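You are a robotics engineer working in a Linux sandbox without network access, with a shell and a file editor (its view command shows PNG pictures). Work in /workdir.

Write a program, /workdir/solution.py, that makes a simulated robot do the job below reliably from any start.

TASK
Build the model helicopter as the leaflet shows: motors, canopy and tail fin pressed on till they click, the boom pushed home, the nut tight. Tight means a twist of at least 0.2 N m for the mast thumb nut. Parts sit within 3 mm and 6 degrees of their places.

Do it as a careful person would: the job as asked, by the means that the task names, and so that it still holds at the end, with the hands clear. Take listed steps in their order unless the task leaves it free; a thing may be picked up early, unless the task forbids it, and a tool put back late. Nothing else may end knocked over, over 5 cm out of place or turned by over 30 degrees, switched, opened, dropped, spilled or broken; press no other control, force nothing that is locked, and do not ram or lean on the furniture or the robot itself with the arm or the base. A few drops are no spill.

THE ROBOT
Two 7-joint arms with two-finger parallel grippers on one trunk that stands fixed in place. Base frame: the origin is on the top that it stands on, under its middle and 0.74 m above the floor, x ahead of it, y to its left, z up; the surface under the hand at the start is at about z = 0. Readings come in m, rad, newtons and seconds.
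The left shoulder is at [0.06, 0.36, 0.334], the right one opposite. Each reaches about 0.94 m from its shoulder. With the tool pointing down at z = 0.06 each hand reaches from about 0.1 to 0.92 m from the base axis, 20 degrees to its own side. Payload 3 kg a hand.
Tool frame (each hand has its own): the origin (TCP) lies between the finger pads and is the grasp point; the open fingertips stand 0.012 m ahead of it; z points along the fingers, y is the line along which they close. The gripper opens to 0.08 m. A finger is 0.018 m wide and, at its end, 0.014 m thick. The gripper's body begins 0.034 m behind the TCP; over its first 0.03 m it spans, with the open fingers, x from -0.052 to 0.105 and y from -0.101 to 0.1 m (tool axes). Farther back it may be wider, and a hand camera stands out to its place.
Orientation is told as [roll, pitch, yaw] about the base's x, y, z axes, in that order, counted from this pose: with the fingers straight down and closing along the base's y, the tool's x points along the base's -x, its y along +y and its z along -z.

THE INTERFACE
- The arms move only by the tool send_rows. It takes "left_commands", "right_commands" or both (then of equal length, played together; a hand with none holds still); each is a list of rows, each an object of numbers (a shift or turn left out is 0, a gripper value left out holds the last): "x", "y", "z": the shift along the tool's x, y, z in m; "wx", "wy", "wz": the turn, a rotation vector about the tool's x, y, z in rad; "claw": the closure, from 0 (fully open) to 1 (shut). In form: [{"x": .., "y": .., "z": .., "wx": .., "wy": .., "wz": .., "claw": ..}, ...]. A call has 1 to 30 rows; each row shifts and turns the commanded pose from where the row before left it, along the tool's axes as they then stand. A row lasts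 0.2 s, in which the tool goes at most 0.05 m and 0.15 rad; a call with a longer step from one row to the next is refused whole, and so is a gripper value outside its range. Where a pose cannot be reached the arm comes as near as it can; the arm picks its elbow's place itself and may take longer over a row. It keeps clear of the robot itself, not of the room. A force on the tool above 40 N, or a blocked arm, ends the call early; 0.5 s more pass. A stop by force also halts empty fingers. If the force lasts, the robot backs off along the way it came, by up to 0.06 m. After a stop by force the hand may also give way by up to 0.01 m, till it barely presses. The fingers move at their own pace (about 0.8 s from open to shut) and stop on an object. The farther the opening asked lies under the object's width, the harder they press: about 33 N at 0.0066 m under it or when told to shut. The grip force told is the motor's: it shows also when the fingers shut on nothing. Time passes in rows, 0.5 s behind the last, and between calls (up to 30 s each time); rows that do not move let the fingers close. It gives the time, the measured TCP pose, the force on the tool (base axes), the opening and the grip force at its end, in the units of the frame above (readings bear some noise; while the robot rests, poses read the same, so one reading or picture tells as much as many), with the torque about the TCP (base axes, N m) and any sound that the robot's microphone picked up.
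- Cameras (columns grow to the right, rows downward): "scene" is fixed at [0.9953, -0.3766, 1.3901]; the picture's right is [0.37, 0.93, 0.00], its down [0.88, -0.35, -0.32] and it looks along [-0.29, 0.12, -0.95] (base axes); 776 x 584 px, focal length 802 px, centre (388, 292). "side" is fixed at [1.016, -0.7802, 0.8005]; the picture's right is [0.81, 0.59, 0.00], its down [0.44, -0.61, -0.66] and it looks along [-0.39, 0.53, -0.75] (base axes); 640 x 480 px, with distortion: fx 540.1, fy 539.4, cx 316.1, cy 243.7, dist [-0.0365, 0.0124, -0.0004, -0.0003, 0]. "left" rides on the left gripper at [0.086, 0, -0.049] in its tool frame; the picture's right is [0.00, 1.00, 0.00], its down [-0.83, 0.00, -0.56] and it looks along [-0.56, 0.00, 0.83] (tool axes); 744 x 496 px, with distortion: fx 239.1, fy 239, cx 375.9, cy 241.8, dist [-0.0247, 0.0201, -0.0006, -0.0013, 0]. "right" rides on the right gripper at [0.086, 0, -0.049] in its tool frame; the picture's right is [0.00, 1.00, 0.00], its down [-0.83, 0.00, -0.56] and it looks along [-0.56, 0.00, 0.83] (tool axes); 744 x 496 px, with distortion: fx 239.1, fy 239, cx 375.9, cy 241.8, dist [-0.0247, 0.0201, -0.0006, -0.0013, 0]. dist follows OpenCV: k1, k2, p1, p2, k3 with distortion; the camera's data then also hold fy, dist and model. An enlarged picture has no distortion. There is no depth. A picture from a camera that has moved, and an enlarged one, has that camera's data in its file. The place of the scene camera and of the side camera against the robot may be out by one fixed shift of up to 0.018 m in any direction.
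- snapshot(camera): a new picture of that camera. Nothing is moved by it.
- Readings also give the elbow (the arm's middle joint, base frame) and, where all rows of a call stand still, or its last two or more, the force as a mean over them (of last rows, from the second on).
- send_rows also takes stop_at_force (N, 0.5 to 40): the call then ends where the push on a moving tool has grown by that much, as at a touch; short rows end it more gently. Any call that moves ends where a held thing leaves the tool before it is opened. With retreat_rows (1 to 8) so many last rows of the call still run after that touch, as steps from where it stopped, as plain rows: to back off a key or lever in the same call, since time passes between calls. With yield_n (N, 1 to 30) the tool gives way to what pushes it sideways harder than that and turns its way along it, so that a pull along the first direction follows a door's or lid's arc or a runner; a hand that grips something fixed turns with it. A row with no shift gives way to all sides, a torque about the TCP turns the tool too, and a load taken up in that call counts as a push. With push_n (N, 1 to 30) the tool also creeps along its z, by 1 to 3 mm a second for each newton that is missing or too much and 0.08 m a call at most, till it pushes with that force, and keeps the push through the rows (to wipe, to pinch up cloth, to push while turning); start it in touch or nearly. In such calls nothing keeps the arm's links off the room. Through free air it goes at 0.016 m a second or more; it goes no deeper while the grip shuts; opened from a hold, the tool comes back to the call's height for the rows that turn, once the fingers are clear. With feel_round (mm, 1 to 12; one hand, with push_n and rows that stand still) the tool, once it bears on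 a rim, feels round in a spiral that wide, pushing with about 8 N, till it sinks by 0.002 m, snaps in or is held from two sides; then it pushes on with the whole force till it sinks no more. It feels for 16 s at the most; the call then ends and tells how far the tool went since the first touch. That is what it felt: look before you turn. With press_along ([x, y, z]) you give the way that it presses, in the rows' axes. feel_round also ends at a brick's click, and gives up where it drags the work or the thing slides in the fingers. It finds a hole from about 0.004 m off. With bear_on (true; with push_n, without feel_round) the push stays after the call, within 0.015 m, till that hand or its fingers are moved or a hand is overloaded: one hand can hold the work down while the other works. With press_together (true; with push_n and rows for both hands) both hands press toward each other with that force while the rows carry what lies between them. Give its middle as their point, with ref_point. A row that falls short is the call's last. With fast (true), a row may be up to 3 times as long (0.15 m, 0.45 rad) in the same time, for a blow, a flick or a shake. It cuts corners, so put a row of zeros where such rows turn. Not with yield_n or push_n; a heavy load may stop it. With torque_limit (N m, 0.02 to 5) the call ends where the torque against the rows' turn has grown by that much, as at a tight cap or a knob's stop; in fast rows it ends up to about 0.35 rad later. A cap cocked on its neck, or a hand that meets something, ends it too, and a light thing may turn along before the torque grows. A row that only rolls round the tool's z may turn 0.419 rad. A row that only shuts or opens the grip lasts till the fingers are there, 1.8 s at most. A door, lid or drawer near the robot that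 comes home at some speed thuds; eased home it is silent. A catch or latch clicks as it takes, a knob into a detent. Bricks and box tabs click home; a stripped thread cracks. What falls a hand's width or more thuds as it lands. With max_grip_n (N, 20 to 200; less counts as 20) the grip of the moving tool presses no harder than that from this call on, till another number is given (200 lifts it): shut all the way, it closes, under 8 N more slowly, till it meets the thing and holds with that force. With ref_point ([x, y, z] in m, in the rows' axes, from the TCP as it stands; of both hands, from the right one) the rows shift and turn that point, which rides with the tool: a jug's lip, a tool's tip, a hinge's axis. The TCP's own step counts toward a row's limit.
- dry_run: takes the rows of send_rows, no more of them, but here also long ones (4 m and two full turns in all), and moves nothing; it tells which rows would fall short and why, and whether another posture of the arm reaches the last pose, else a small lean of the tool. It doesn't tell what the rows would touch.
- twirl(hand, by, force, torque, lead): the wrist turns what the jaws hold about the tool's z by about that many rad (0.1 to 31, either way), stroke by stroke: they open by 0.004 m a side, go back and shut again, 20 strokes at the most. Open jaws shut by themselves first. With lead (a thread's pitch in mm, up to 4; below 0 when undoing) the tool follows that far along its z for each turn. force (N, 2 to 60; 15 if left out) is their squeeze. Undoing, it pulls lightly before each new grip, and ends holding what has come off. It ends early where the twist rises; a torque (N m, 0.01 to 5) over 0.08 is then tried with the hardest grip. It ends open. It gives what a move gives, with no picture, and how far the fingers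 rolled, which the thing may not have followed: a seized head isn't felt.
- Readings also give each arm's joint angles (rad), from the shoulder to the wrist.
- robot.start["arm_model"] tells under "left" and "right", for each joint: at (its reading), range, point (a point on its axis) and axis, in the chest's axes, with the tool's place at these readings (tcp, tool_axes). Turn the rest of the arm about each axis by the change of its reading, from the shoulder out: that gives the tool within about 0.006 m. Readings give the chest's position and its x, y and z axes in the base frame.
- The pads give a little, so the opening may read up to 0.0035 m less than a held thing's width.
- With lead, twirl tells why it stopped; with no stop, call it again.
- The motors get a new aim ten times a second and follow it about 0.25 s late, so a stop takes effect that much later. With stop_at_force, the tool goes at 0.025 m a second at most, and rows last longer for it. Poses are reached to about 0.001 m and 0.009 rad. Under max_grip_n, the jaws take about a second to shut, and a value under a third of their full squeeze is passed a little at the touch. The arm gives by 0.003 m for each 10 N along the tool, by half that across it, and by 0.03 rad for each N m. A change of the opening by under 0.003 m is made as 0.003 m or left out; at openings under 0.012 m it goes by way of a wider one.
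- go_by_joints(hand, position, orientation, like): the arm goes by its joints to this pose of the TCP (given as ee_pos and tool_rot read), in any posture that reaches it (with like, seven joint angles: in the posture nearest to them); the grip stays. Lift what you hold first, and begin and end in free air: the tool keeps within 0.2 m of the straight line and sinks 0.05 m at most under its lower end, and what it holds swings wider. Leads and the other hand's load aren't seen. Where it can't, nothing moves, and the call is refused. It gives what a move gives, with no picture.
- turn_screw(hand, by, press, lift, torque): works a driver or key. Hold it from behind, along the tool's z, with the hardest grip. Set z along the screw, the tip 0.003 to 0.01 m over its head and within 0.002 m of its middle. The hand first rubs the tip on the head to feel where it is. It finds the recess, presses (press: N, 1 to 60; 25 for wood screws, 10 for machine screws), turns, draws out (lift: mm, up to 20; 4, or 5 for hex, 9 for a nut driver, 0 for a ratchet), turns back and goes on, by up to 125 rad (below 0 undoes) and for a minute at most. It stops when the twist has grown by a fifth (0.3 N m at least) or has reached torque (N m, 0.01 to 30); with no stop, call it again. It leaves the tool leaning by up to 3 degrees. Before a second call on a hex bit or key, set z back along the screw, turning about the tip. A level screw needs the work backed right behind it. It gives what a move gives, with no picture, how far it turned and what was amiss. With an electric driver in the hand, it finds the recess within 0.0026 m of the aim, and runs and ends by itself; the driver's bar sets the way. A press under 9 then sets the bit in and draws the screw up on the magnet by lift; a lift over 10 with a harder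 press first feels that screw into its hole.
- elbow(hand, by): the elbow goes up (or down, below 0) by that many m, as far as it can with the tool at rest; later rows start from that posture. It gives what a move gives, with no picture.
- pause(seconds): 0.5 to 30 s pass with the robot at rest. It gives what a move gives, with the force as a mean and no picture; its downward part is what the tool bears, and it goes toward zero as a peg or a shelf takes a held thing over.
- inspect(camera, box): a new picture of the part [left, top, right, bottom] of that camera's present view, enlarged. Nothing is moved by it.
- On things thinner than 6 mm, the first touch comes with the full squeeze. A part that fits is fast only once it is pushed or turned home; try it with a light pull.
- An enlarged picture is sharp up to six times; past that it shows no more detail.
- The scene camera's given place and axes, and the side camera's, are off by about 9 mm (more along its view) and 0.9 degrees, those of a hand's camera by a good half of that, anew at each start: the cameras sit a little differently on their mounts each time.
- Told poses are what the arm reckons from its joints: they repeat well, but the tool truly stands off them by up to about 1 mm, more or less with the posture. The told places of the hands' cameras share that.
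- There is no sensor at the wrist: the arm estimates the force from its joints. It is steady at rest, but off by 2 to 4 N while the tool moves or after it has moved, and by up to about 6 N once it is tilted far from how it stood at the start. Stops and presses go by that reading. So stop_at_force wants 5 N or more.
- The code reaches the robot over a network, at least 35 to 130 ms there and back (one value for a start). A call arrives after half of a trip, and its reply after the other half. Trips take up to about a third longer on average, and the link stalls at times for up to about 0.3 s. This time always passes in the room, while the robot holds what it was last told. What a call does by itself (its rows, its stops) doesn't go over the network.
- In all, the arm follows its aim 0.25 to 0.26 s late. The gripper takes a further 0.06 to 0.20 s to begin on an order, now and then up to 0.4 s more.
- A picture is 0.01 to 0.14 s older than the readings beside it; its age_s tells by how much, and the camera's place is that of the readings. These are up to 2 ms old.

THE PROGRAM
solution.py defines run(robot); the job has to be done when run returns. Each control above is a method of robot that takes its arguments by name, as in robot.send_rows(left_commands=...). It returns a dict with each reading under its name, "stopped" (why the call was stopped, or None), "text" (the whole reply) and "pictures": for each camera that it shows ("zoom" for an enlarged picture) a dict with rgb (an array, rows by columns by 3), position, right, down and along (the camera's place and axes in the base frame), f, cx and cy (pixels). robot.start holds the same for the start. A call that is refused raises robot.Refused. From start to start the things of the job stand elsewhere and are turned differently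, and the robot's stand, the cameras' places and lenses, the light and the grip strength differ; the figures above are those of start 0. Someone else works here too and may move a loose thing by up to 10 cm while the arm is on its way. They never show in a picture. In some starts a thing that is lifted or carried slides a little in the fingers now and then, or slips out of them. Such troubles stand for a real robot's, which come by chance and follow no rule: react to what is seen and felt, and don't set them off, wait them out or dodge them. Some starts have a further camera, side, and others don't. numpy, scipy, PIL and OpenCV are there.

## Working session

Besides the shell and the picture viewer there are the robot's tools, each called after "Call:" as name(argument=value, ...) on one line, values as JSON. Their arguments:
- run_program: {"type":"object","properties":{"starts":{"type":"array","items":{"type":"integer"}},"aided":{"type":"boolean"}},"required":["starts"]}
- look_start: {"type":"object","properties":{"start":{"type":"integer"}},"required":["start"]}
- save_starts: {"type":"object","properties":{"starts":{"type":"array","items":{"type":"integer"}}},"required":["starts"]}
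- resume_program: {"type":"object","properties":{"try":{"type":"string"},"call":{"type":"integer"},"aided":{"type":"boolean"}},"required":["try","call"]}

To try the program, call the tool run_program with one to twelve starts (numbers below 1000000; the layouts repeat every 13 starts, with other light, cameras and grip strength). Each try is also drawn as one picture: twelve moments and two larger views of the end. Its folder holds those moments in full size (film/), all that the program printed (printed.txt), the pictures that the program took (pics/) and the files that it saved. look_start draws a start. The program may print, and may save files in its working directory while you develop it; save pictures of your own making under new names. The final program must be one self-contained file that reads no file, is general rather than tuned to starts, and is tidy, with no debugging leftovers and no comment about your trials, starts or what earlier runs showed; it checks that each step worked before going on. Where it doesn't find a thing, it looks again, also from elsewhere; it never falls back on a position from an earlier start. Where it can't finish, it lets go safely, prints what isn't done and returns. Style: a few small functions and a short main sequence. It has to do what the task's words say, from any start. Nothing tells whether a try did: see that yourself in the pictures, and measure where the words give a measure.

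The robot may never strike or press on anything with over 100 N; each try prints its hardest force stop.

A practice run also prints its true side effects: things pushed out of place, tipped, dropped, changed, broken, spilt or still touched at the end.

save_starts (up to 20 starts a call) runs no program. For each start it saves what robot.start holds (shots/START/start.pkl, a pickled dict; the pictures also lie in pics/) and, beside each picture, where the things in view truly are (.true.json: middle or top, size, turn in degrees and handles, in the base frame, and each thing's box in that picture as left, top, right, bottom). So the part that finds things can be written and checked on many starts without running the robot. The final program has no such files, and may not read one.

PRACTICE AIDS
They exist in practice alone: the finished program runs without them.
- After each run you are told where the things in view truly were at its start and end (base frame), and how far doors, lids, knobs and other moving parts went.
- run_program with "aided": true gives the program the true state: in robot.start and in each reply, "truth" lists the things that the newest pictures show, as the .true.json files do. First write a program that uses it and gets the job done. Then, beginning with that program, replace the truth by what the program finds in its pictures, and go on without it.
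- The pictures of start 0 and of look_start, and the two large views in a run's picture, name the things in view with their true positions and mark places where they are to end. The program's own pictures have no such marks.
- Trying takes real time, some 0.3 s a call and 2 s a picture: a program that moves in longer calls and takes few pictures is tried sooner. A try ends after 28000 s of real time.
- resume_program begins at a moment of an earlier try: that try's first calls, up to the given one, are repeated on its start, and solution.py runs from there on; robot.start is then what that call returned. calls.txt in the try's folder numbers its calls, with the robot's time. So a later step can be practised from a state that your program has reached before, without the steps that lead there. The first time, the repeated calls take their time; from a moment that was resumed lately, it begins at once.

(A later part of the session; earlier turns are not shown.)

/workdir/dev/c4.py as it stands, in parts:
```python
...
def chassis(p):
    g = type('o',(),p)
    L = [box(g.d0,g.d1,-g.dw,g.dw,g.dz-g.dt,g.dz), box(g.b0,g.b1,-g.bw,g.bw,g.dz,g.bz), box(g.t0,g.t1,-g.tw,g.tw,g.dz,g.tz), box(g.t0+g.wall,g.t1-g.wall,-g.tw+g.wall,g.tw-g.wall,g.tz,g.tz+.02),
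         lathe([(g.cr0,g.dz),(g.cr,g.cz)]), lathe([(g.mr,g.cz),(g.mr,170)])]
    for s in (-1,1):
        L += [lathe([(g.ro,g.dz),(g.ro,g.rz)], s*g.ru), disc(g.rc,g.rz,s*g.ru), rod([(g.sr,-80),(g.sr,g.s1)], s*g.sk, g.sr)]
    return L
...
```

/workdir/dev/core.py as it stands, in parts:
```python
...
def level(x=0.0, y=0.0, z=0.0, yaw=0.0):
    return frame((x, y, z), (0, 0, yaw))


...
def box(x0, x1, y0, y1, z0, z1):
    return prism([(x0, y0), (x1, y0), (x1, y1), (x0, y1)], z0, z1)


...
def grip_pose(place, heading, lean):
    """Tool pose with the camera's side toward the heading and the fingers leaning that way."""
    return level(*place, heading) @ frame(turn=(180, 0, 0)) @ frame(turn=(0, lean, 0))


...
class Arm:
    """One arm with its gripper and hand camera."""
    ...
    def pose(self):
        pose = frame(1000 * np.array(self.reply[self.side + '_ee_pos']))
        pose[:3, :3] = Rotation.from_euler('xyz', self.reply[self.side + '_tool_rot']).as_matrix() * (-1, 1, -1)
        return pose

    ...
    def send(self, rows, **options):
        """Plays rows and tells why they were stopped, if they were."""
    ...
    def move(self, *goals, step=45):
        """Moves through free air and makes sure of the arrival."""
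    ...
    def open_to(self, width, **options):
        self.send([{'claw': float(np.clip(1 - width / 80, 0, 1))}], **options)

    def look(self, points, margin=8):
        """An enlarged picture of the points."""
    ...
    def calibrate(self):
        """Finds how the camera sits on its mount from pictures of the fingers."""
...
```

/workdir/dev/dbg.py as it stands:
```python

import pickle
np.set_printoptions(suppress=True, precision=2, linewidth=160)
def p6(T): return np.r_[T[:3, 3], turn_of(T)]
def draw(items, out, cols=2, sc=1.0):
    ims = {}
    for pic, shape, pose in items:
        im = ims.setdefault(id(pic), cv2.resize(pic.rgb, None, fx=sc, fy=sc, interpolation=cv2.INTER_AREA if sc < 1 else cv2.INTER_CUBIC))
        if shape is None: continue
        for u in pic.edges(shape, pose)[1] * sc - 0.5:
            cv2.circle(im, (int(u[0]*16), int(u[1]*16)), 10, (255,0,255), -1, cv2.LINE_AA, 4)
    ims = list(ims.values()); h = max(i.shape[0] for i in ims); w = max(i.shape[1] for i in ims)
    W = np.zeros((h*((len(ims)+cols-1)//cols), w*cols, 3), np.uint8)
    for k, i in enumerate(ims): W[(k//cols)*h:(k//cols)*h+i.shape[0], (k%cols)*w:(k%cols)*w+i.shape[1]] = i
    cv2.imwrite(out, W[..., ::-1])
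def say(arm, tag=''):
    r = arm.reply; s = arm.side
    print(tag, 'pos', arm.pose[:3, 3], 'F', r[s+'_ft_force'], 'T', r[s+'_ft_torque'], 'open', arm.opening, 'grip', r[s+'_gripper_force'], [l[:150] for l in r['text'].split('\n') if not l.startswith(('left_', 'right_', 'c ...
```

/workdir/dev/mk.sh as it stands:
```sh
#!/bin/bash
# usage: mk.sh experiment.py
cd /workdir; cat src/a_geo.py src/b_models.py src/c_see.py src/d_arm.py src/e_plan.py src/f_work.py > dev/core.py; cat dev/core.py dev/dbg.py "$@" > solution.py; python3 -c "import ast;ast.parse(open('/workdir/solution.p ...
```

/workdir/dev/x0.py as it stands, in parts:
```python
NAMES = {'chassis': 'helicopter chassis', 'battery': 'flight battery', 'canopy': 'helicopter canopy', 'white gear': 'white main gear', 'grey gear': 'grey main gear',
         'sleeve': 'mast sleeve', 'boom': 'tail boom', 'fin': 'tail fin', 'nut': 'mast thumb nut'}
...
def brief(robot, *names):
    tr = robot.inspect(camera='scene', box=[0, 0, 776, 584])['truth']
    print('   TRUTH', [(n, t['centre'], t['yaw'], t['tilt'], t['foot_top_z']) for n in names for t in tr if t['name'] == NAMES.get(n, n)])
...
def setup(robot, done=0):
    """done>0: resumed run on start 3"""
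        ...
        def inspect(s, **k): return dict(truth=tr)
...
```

```bash
cd /workdir; cut -c1-520 runs/017_start3/printed.txt | head -40
```

```text
   TRUTH [('nut', [0.571, -0.211, 0.198], 91.0, 0, [0.188, 0.208]), ('chassis', [0.57, -0.222, 0.104], 83.0, 0, [0.009, 0.198]), ('balance bar', [0.571, -0.211, 0.177], 83.0, 0, [0.17, 0.184]), ('yellow rotor', [0.571, -0.211, 0.162], -95.0, 0, [0.154, 0.17]), ('black rotor', [0.571, -0.211, 0.12], -90.0, 0, [0.112, 0.128]), ('fin', [0.603, 0.029, 0.074], 81.0, 1, [0.053, 0.095]), ('boom', [0.591, -0.062, 0.053], 82.0, 1, [0.043, 0.064])]
travel 60
measure fin share 0.68 diff [ 0.44 -2.87 -0.09 -0.01  0.03 -2.1 ] at [602.88  22.25  53.11]
settle 1 [-0.32  0.05 -0.29] [ 0.23  0.   -0.08]
held pos [603.2  22.3  67.7] F [-1.0, -0.5, -3.8] T [0.08, -0.09, 0.09] open 13.299999999999999 grip 17.9 ['stops so far: 1, the hardest at 80 N']
   TRUTH [('nut', [0.571, -0.211, 0.198], 91.0, 0, [0.188, 0.208]), ('chassis', [0.57, -0.222, 0.104], 83.0, 0, [0.009, 0.198]), ('balance bar', [0.571, -0.211, 0.177], 83.0, 0, [0.17, 0.184]), ('yellow rotor', [0.571, -0.211, 0.162], -95.0, 0, [0.154, 0.17]), ('black rotor', [0.571, -0.211, 0.12], -90.0, 0, [0.112, 0.128]), ('fin', [0.604, 0.029, 0.074], 81.0, 1, [0.053, 0.095]), ('boom', [0.591, -0.062, 0.053], 82.0, 1, [0.043, 0.064])]
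measure nut share 0.50 diff [-0.44  0.24 -0.04 -0.    0.01  0.  ] at [ 570.56 -210.76  187.96]
settle 1 [-0.24 -0.06  0.06] [ 0.23 -0.    0.  ]
at nut pos [ 570.8 -210.7  201.4] F [-0.1, 0.4, 1.4] T [-0.16, -0.13, 0.08] open 32.9 grip 0.0 ['stops so far: 1, the hardest at 80 N']
613.9 None
twirl pos [ 570.2 -210.7  201. ] F [0.5, 0.8, 0.3] T [-0.16, 0.02, 0.02] open 34.4 grip 0.1 ['stops so far: 1, the hardest at 80 N', 'fingers rolled: 6.283', 'strokes: 3']
left pos [603.2  22.3  67.7] F [-0.9, -0.5, -3.8] T [0.11, -0.08, 0.08] open 13.299999999999999 grip 18.2 ['stops so far: 1, the hardest at 80 N', 'fingers rolled: 6.283', 'strokes: 3']
[-0.004, -0.01, 0.002]
   TRUTH [('nut', [0.571, -0.211, 0.197], 91.0, 0, [0.187, 0.207]), ('chassis', [0.569, -0.222, 0.104], 82.0, 0, [0.009, 0.198]), ('balance bar', [0.571, -0.211, 0.177], 83.0, 0, [0.17, 0.184]), ('yellow rotor', [0.571, -0.211, 0.162], -95.0, 0, [0.154, 0.17]), ('black rotor', [0.571, -0.211, 0.12], -90.0, 0, [0.112, 0.128]), ('fin', [0.604, 0.029, 0.074], 81.0, 1, [0.053, 0.095])]
642.0 None
twirl pos [ 570.1 -210.8  199.9] F [0.1, 0.1, 0.8] T [-0.04, 0.06, 0.01] open 33.8 grip 0.2 ['stops so far: 1, the hardest at 80 N', 'fingers rolled: 6.283', 'strokes: 3']
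left pos [603.3  22.3  67.7] F [-0.2, -0.8, -4.0] T [0.14, -0.07, 0.13] open 13.299999999999999 grip 17.5 ['stops so far: 1, the hardest at 80 N', 'fingers rolled: 6.283', 'strokes: 3']
[-0.005, -0.009, 0.009]
   TRUTH [('nut', [0.571, -0.211, 0.196], 103.0, 0, [0.186, 0.206]), ('chassis', [0.57, -0.222, 0.104], 82.0, 0, [0.009, 0.198]), ('balance bar', [0.571, -0.211, 0.177], 82.0, 0, [0.17, 0.184]), ('yellow rotor', [0.572, -0.211, 0.162], -95.0, 0, [0.154, 0.17]), ('black rotor', [0.572, -0.211, 0.12], -91.0, 0, [0.112, 0.128]), ('fin', [0.604, 0.029, 0.074], 81.0, 1, [0.053, 0.095])]
654.5 the twist at the wrist rose to the torque asked for
twirl pos [ 570.2 -210.8  199.7] F [0.8, 0.7, 0.7] T [0.0, 0.1, 0.01] open 32.9 grip 0.1 ['stops so far: 1, the hardest at 80 N', 'fingers rolled: 0.035', 'strokes: 2', 'stopped: the twist at the wrist rose to the torque asked for']
left pos [603.2  22.3  67.7] F [-0.9, -0.9, -3.2] T [0.15, -0.15, 0.02] open 13.299999999999999 grip 17.1 ['stops so far: 1, the hardest at 80 N', 'fingers rolled: 0.035', 'strokes: 2', 'stopped: the twist at the wrist rose to the torque asked for']
[-0.004, -0.009, -0.25]
   TRUTH [('nut', [0.571, -0.211, 0.196], 92.0, 0, [0.186, 0.206]), ('chassis', [0.569, -0.222, 0.104], 82.0, 0, [0.009, 0.198]), ('balance bar', [0.571, -0.211, 0.177], 82.0, 0, [0.17, 0.184]), ('yellow rotor', [0.571, -0.211, 0.162], -95.0, 0, [0.154, 0.17]), ('black rotor', [0.571, -0.211, 0.12], -91.0, 0, [0.112, 0.128]), ('fin', [0.604, 0.029, 0.074], 81.0, 1, [0.053, 0.095])]
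clock: 654.5
left_ee_pos: [0.6032, 0.0223, 0.0677]
left_tool_rot: [0.004, 0.0, -1.73]
left_ft_force: [-0.9, -0.9, -3.2]
left_mean force: [-0.99, -0.9, -3.2]
left_ft_torque: [0.15, -0.15, 0.02]
left_opening: 0.0133
left_gripper_force: 17.1
left_joint angles: [0.431, 0.656, 0.129, 1.855, -0.134, 0.634, -1.087]
left_elbow: [0.29, 0.243, 0.5339]
right_ee_pos: [0.5702, -0.2108, 0.1997]
right_tool_rot: [-0.004, -0.009, -0.25]
right_ft_force: [0.8, 0.7, 0.7]
right_mean force: [0.84, 0.72, 0.58]
right_ft_torque: [0.0, 0.1, 0.01]
right_opening: 0.0329
```

View /workdir/runs/017_start3/film.png

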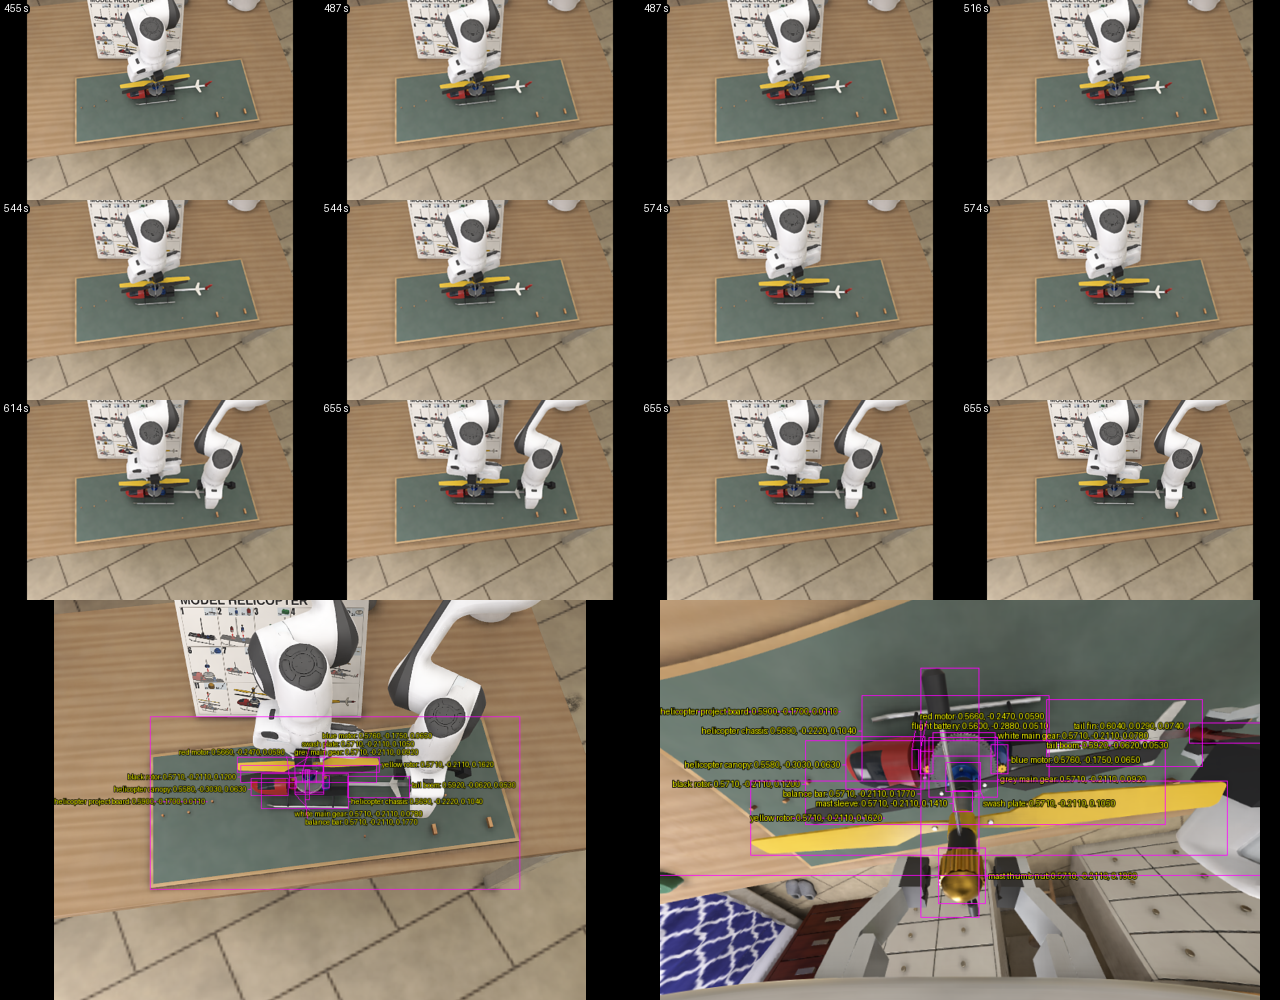

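```bash
cd /workdir; tail -3 runs/017_start3/calls.txt; cat > dev/x11.py <<'EOF'
def run(robot):
    b, L, R = setup(robot, 14)
    for t in (0.25, 0.3, 0.35, 0.4, 0.5, 0.6, 0.8):
        R.reply = robot.twirl(hand='right', by=1.5, lead=1.0, torque=t); print(t, R.reply['clock'], R.reply['stopped']); say(R, 'twirl'); L.reply = R.reply
        brief(robot, 'nut', 'chassis', 'balance bar')
        if 'crack' in R.reply['text']: break
EOF
dev/mk.sh dev/x0.py dev/x11.py
```

```text
403 642.2 s inspect
404 654.5 s twirl
405 654.6 s inspect
```

Call:
resume_program(try="017_start3", call=405, aided=true)

```text
start 3: the program ran to its end; ended at 772 s after 15 calls; force stops 0; side effects: kh fin is still touched; picture: runs/018_start3/film.png
truly, at the start (base frame, m): helicopter chassis middle [0.56, -0.211, 0.104], turned 90.0 degrees; flight battery middle [0.48, -0.365, 0.019], turned 94.0 degrees; white main gear middle [0.505, 0.202, 0.016], turned 90.0 degrees; grey main gear middle [0.608, 0.202, 0.016], turned 90.0 degrees; swash plate middle [0.7, -0.16, 0.016], turned 90.0 degrees; mast sleeve middle [0.7, -0.1, 0.022], turned 90.0 degrees; black rotor middle [0.59, -0.558, 0.017], turned -180.0 degrees; yellow rotor middle [0.59, -0.498, 0.017], turned -180.0 degrees; balance bar middle [0.57, -0.442, 0.016], turned 90.0 degrees; tail boom middle [0.705, 0.125, 0.03], turned 90.0 degrees; red motor middle [0.7, -0.28, 0.026], turned 90.0 degrees; blue motor middle [0.7, -0.225, 0.033], turned 90.0 degrees; helicopter canopy middle [0.69, -0.368, 0.031], turned 90.0 degrees; mast thumb nut middle [0.7, -0.045, 0.019], turned 90.0 degrees; tail fin middle [0.625, 0.111, 0.03], turned 90.0 degrees; helicopter project board middle [0.59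, -0.17, 0.011], turned 90.0 degrees
truly, at the end (base frame, m): helicopter chassis middle [0.562, -0.221, 0.104], turned 79.0 degrees; flight battery middle [0.55, -0.286, 0.051], turned 79.0 degrees; white main gear middle [0.564, -0.21, 0.078], turned -27.0 degrees; grey main gear middle [0.564, -0.21, 0.092], turned 153.0 degrees; swash plate middle [0.564, -0.21, 0.105], turned 79.0 degrees; mast sleeve middle [0.564, -0.21, 0.141], turned 80.0 degrees; black rotor middle [0.564, -0.21, 0.12], turned -94.0 degrees; yellow rotor middle [0.564, -0.21, 0.162], turned -98.0 degrees; balance bar middle [0.564, -0.21, 0.177], turned 80.0 degrees; tail boom middle [0.589, -0.062, 0.053], turned 81.0 degrees; red motor middle [0.557, -0.245, 0.059], turned 111.0 degrees; blue motor middle [0.57, -0.174, 0.065], turned -146.0 degrees; helicopter canopy middle [0.546, -0.301, 0.063], turned 80.0 degrees; mast thumb nut middle [0.564, -0.21, 0.196], turned 88.0 degrees; tail fin middle [0.604, 0.028, 0.074], turned 80.0 degrees; helicopter project board middle [0.59, -0.17, 0.011], turned 90.0 degrees
'strokes: 2']
   TRUTH [('nut', [0.569, -0.21, 0.196], 91.0, 0, [0.186, 0.206]), ('chassis', [0.567, -0.221, 0.104], 81.0, 0, [0.009, 0.198]), ('balance bar', [0.569, -0.21, 0.177], 81.0, 0, [0.17, 0.184])]
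0.3 685.1 None
twirl pos [ 568.  -210.4  198.9] F [0.1, 0.2, 1.3] T [0.03, -0.02, -0.14] open 33.2 grip 0.0 ['stops so far: 1, the hardest at 80 N', 'fingers rolled: 1.501', 'strokes: 2']
   TRUTH [('nut', [0.568, -0.21, 0.196], 91.0, 0, [0.186, 0.206]), ('chassis', [0.566, -0.221, 0.104], 80.0, 0, [0.009, 0.198]), ('balance bar', [0.568, -0.21, 0.177], 81.0, 0, [0.17, 0.184])]
0.35 706.9 None
twirl pos [ 566.  -210.4  198.1] F [0.2, -0.1, 0.1] T [0.03, -0.11, 0.02] open 33.5 grip 0.2 ['stops so far: 1, the hardest at 80 N', 'fingers rolled: 1.501', 'strokes: 2']
   TRUTH [('nut', [0.566, -0.21, 0.196], 90.0, 0, [0.186, 0.206]), ('chassis', [0.564, -0.221, 0.104], 80.0, 0, [0.009, 0.198]), ('balance bar', [0.566, -0.21, 0.177], 80.0, 0, [0.17, 0.184])]
0.4 722.1 None
twirl pos [ 565.4 -210.2  197.7] F [0.4, 1.5, 0.5] T [-0.1, -0.07, -0.14] open 34.4 grip 0.1 ['stops so far: 1, the hardest at 80 N', 'fingers rolled: 1.501', 'strokes: 2']
   TRUTH [('nut', [0.565, -0.21, 0.196], 89.0, 0, [0.186, 0.206]), ('chassis', [0.563, -0.22, 0.104], 80.0, 0, [0.009, 0.198]), ('balance bar', [0.565, -0.21, 0.177], 80.0, 0, [0.17, 0.184])]
0.5 744.1 None
twirl pos [ 564.5 -210.3  197.9] F [-0.1, -0.4, 0.7] T [-0.13, -0.06, -0.04] open 34.4 grip 0.0 ['stops so far: 1, the hardest at 80 N', 'fingers rolled: 1.501', 'strokes: 2']
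   TRUTH [('nut', [0.564, -0.21, 0.196], 89.0, 0, [0.186, 0.206]), ('chassis', [0.562, -0.221, 0.104], 80.0, 0, [0.009, 0.198]), ('balance bar', [0.564, -0.21, 0.177], 80.0, 0, [0.17, 0.184])]
0.6 758.5 None
twirl pos [ 563.5 -210.   197.3] F [-2.7, -0.4, -0.3] T [-0.1, -0.22, 0.13] open 34.1 grip 0.0 ['stops so far: 1, the hardest at 80 N', 'fingers rolled: 1.501', 'strokes: 2']
   TRUTH [('nut', [0.564, -0.21, 0.196], 89.0, 0, [0.186, 0.206]), ('chassis', [0.562, -0.221, 0.104], 79.0, 0, [0.009, 0.198]), ('balance bar', [0.564, -0.21, 0.177], 80.0, 0, [0.17, 0.184])]
0.8 772.2 None
twirl pos [ 563.3 -210.9  197.6] F [-0.9, 2.9, 0.1] T [-0.33, -0.25, -0.09] open 34.1 grip 0.0 ['stops so far: 1, the hardest at 80 N', 'fingers rolled: 1.501', 'strokes: 2']
   TRUTH [('nut', [0.564, -0.21, 0.196], 88.0, 0, [0.186, 0.206]), ('chassis', [0.562, -0.221, 0.104], 79.0, 0, [0.009, 0.198]), ('balance bar', [0.564, -0.21, 0.177], 80.0, 0, [0.17, 0.184])]
```

```bash
cd /workdir; cut -c1-330 runs/018_start3/printed.txt | head -8; cat runs/018_start3/calls.txt | tail -16
```

```text
0.25 670.2 None
twirl pos [ 569.2 -210.3  199. ] F [-0.3, 0.5, 0.8] T [-0.08, -0.18, 0.14] open 33.2 grip 0.0 ['stops so far: 1, the hardest at 80 N', 'fingers rolled: 1.501', 'strokes: 2']
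   TRUTH [('nut', [0.569, -0.21, 0.196], 91.0, 0, [0.186, 0.206]), ('chassis', [0.567, -0.221, 0.104], 81.0, 0, [0.009, 0.198]), ('balance bar', [0.569, -0.21, 0.177], 81.0, 0, [0.17, 0.184])]
0.3 685.1 None
twirl pos [ 568.  -210.4  198.9] F [0.1, 0.2, 1.3] T [0.03, -0.02, -0.14] open 33.2 grip 0.0 ['stops so far: 1, the hardest at 80 N', 'fingers rolled: 1.501', 'strokes: 2']
   TRUTH [('nut', [0.568, -0.21, 0.196], 91.0, 0, [0.186, 0.206]), ('chassis', [0.566, -0.221, 0.104], 80.0, 0, [0.009, 0.198]), ('balance bar', [0.568, -0.21, 0.177], 81.0, 0, [0.17, 0.184])]
0.35 706.9 None
twirl pos [ 566.  -210.4  198.1] F [0.2, -0.1, 0.1] T [0.03, -0.11, 0.02] open 33.5 grip 0.2 ['stops so far: 1, the hardest at 80 N', 'fingers rolled: 1.501', 'strokes: 2']
405 654.6 s inspect
406 654.8 s inspect
407 670.2 s twirl
408 670.3 s inspect
409 685.1 s twirl
410 685.2 s inspect
411 706.9 s twirl
412 707.0 s inspect
413 722.1 s twirl
414 722.2 s inspect
415 744.1 s twirl
416 744.2 s inspect
417 758.5 s twirl
418 758.6 s inspect
419 772.2 s twirl
420 772.3 s inspect
```

```bash
cd /workdir; cat > dev/x11.py <<'EOF'
def run(robot):
    b, L, R = setup(robot, 14)
    R.send([{'claw': 1}]); say(R, 'shut')
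    for i in range(22):
        R.send([{'wz': 0.03}, {}, {}]); r = R.reply
        n, c = [[t for t in tr if t['name'] == NAMES[k]][0] for tr in [robot.inspect(camera='scene', box=[0, 0, 776, 584])['truth']] for k in ('nut', 'chassis')]
        print(i, r['right_tool_rot'], r['right_ft_torque'], r['right_ft_force'], r['left_ft_force'], n['yaw'], c['yaw'], n['centre'], [l for l in r['text'].split('\n') if 'heard' in l])
        if 'crack' in r['text']: break
EOF
dev/mk.sh dev/x0.py dev/x11.py
```

```text
(no output)
```

Call:
resume_program(try="017_start3", call=403, aided=true)

```text
start 3: the program ran to its end; ended at 673 s after 46 calls; force stops 0; side effects: kh nut is still touched; kh fin is still touched; picture: runs/019_start3/film.png
truly, at the start (base frame, m): helicopter chassis middle [0.56, -0.211, 0.104], turned 90.0 degrees; flight battery middle [0.48, -0.365, 0.019], turned 94.0 degrees; white main gear middle [0.505, 0.202, 0.016], turned 90.0 degrees; grey main gear middle [0.608, 0.202, 0.016], turned 90.0 degrees; swash plate middle [0.7, -0.16, 0.016], turned 90.0 degrees; mast sleeve middle [0.7, -0.1, 0.022], turned 90.0 degrees; black rotor middle [0.59, -0.558, 0.017], turned -180.0 degrees; yellow rotor middle [0.59, -0.498, 0.017], turned -180.0 degrees; balance bar middle [0.57, -0.442, 0.016], turned 90.0 degrees; tail boom middle [0.705, 0.125, 0.03], turned 90.0 degrees; red motor middle [0.7, -0.28, 0.026], turned 90.0 degrees; blue motor middle [0.7, -0.225, 0.033], turned 90.0 degrees; helicopter canopy middle [0.69, -0.368, 0.031], turned 90.0 degrees; mast thumb nut middle [0.7, -0.045, 0.019], turned 90.0 degrees; tail fin middle [0.625, 0.111, 0.03], turned 90.0 degrees; helicopter project board middle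 [0.59, -0.17, 0.011], turned 90.0 degrees
truly, at the end (base frame, m): helicopter chassis middle [0.568, -0.221, 0.104], turned 80.0 degrees; flight battery middle [0.557, -0.287, 0.051], turned 80.0 degrees; white main gear middle [0.57, -0.211, 0.078], turned -26.0 degrees; grey main gear middle [0.57, -0.211, 0.092], turned 154.0 degrees; swash plate middle [0.57, -0.211, 0.105], turned 80.0 degrees; mast sleeve middle [0.57, -0.211, 0.141], turned 81.0 degrees; black rotor middle [0.57, -0.211, 0.12], turned -93.0 degrees; yellow rotor middle [0.57, -0.21, 0.162], turned -97.0 degrees; balance bar middle [0.57, -0.21, 0.177], turned 81.0 degrees; tail boom middle [0.592, -0.062, 0.053], turned 82.0 degrees; red motor middle [0.563, -0.246, 0.059], turned 112.0 degrees; blue motor middle [0.576, -0.175, 0.065], turned -146.0 degrees; helicopter canopy middle [0.554, -0.302, 0.063], turned 80.0 degrees; mast thumb nut middle [0.57, -0.21, 0.196], turned 80.0 degrees; tail fin middle [0.604, 0.029, 0.074], turned 81.0 degrees; helicopter project board middle [0.59, -0.17, 0.011], turned 90.0 degrees
96] []
1 [-0.005, -0.009, -0.049] [-0.03, 0.02, 0.18] [0.0, -0.6, 0.8] [-0.6, -0.8, -4.0] 100.0 82.0 [0.571, -0.211, 0.196] []
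2 [-0.006, -0.009, -0.076] [0.1, 0.01, 0.09] [0.2, -0.8, 0.4] [-0.3, -0.8, -4.0] 98.0 82.0 [0.571, -0.211, 0.196] []
3 [-0.005, -0.009, -0.105] [0.08, -0.07, 0.13] [0.4, -1.0, 0.7] [-0.5, -0.8, -3.8] 97.0 82.0 [0.571, -0.211, 0.196] []
4 [-0.005, -0.009, -0.134] [-0.09, -0.07, 0.15] [0.5, -0.5, -0.1] [-0.6, -0.9, -4.1] 96.0 82.0 [0.571, -0.211, 0.196] []
5 [-0.005, -0.009, -0.162] [-0.07, -0.13, 0.17] [0.1, 0.2, 0.5] [-0.3, -0.7, -3.8] 95.0 82.0 [0.571, -0.211, 0.196] []
6 [-0.005, -0.009, -0.194] [-0.16, -0.16, 0.31] [-0.4, 0.5, 0.8] [0.1, -0.7, -3.9] 93.0 81.0 [0.571, -0.211, 0.196] []
7 [-0.005, -0.009, -0.224] [-0.13, 0.01, 0.32] [-0.4, 0.7, 0.4] [0.0, -0.9, -3.9] 92.0 81.0 [0.571, -0.211, 0.196] []
8 [-0.005, -0.009, -0.254] [-0.22, -0.14, 0.31] [-0.3, 0.3, 0.6] [0.2, -0.9, -4.0] 91.0 81.0 [0.571, -0.211, 0.196] []
9 [-0.003, -0.009, -0.281] [-0.07, -0.15, 0.2] [-0.8, 0.6, 0.2] [0.1, -0.7, -4.1] 89.0 81.0 [0.571, -0.211, 0.196] []
10 [-0.004, -0.009, -0.312] [-0.17, -0.14, 0.29] [-0.8, 0.9, 0.2] [0.3, -0.8, -3.9] 88.0 81.0 [0.571, -0.211, 0.196] []
11 [-0.003, -0.009, -0.342] [-0.3, -0.08, 0.39] [-0.9, 1.1, 0.6] [0.5, -0.7, -4.1] 87.0 81.0 [0.57, -0.211, 0.196] []
12 [-0.005, -0.007, -0.37] [-0.29, 0.03, 0.47] [-1.9, 1.4, -0.4] [0.7, -0.7, -3.9] 86.0 81.0 [0.571, -0.211, 0.197] []
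13 [-0.005, -0.009, -0.398] [-0.26, -0.04, 0.37] [-1.5, 1.3, -0.4] [0.6, -0.5, -4.0] 84.0 81.0 [0.571, -0.211, 0.197] []
14 [-0.004, -0.009, -0.433] [-0.19, -0.01, 0.36] [-0.4, 0.1, -0.5] [0.5, -0.5, -3.9] 82.0 81.0 [0.57, -0.211, 0.196] []
15 [-0.005, -0.009, -0.458] [-0.17, 0.19, 0.23] [-1.5, -0.2, -0.2] [0.8, -0.5, -3.8] 81.0 81.0 [0.571, -0.211, 0.197] []
16 [-0.005, -0.009, -0.488] [-0.21, 0.08, 0.52] [-1.0, 0.1, -0.9] [1.1, 0.0, -3.8] 81.0 80.0 [0.571, -0.211, 0.197] []
17 [-0.004, -0.007, -0.522] [0.05, -0.01, 0.41] [-0.8, -0.6, -0.6] [1.1, 0.5, -3.8] 81.0 80.0 [0.57, -0.21, 0.196] []
18 [-0.002, -0.012, -0.553] [0.13, -0.04, 0.51] [0.0, -1.1, 0.4] [1.2, 0.3, -3.9] 80.0 80.0 [0.57, -0.21, 0.196] []
19 [-0.002, -0.012, -0.579] [0.03, 0.07, 0.36] [-0.1, -0.8, 0.7] [1.1, 0.0, -3.7] 80.0 80.0 [0.57, -0.21, 0.196] []
20 [-0.002, -0.012, -0.612] [-0.21, -0.14, 0.48] [-0.2, -1.3, 0.5] [0.9, 0.2, -3.8] 80.0 80.0 [0.57, -0.21, 0.196] []
21 [-0.002, -0.012, -0.642] [0.17, -0.11, 0.36] [-0.4, -2.4, 0.1] [1.0, 0.0, -3.8] 80.0 80.0 [0.57, -0.21, 0.196] []
```

```bash
cd /workdir
cat > dev/x12.py <<'EOF'
def run(robot):
    arms = [Arm(robot, s) for s in ('left', 'right')]
    out = dict(truth=robot.start.get('truth'), tiles={}, cal={}, start={a.side: a.pose for a in arms})
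    print([a.pose[:3, 3] for a in arms], [a.shoulder for a in arms])
    for arm, y in zip(arms, (160, -380)):
        arm.move(level(z=max(0, 330 - arm.aim[2, 3])) @ arm.aim, grip_pose((560, y, 330), 180, 15))
    for arm, y in zip(arms, (160, -380)):
        arm.open_to(0); print('grip', arm.reply[arm.side + '_gripper_force'], arm.opening)
        views = arm.calibrate()
        out['cal'][arm.side] = [(dict(rgb=p.rgb, f=p.f, cx=p.centre[0], cy=p.centre[1]), s.bodies) for p, s in views], arm.mount, arm.correction
        tiles = [arm.look(box(x, x + 250, y + dy, y + dy + 380, 9, 9)[0], 5) for x in (310, 560) for dy in (-380, 0)]
        out['tiles'][arm.side] = [(dict(rgb=p.rgb, f=p.f, cx=p.centre[0], cy=p.centre[1]), p.pose, p.tool) for p in tiles]
    out['truth2'] = robot.inspect(camera='scene', box=[0, 0, 776, 584])['truth']
    pickle.dump(out, open('S.pkl', 'wb'))
EOF
dev/mk.sh dev/x12.py
```

```text
(no output)
```

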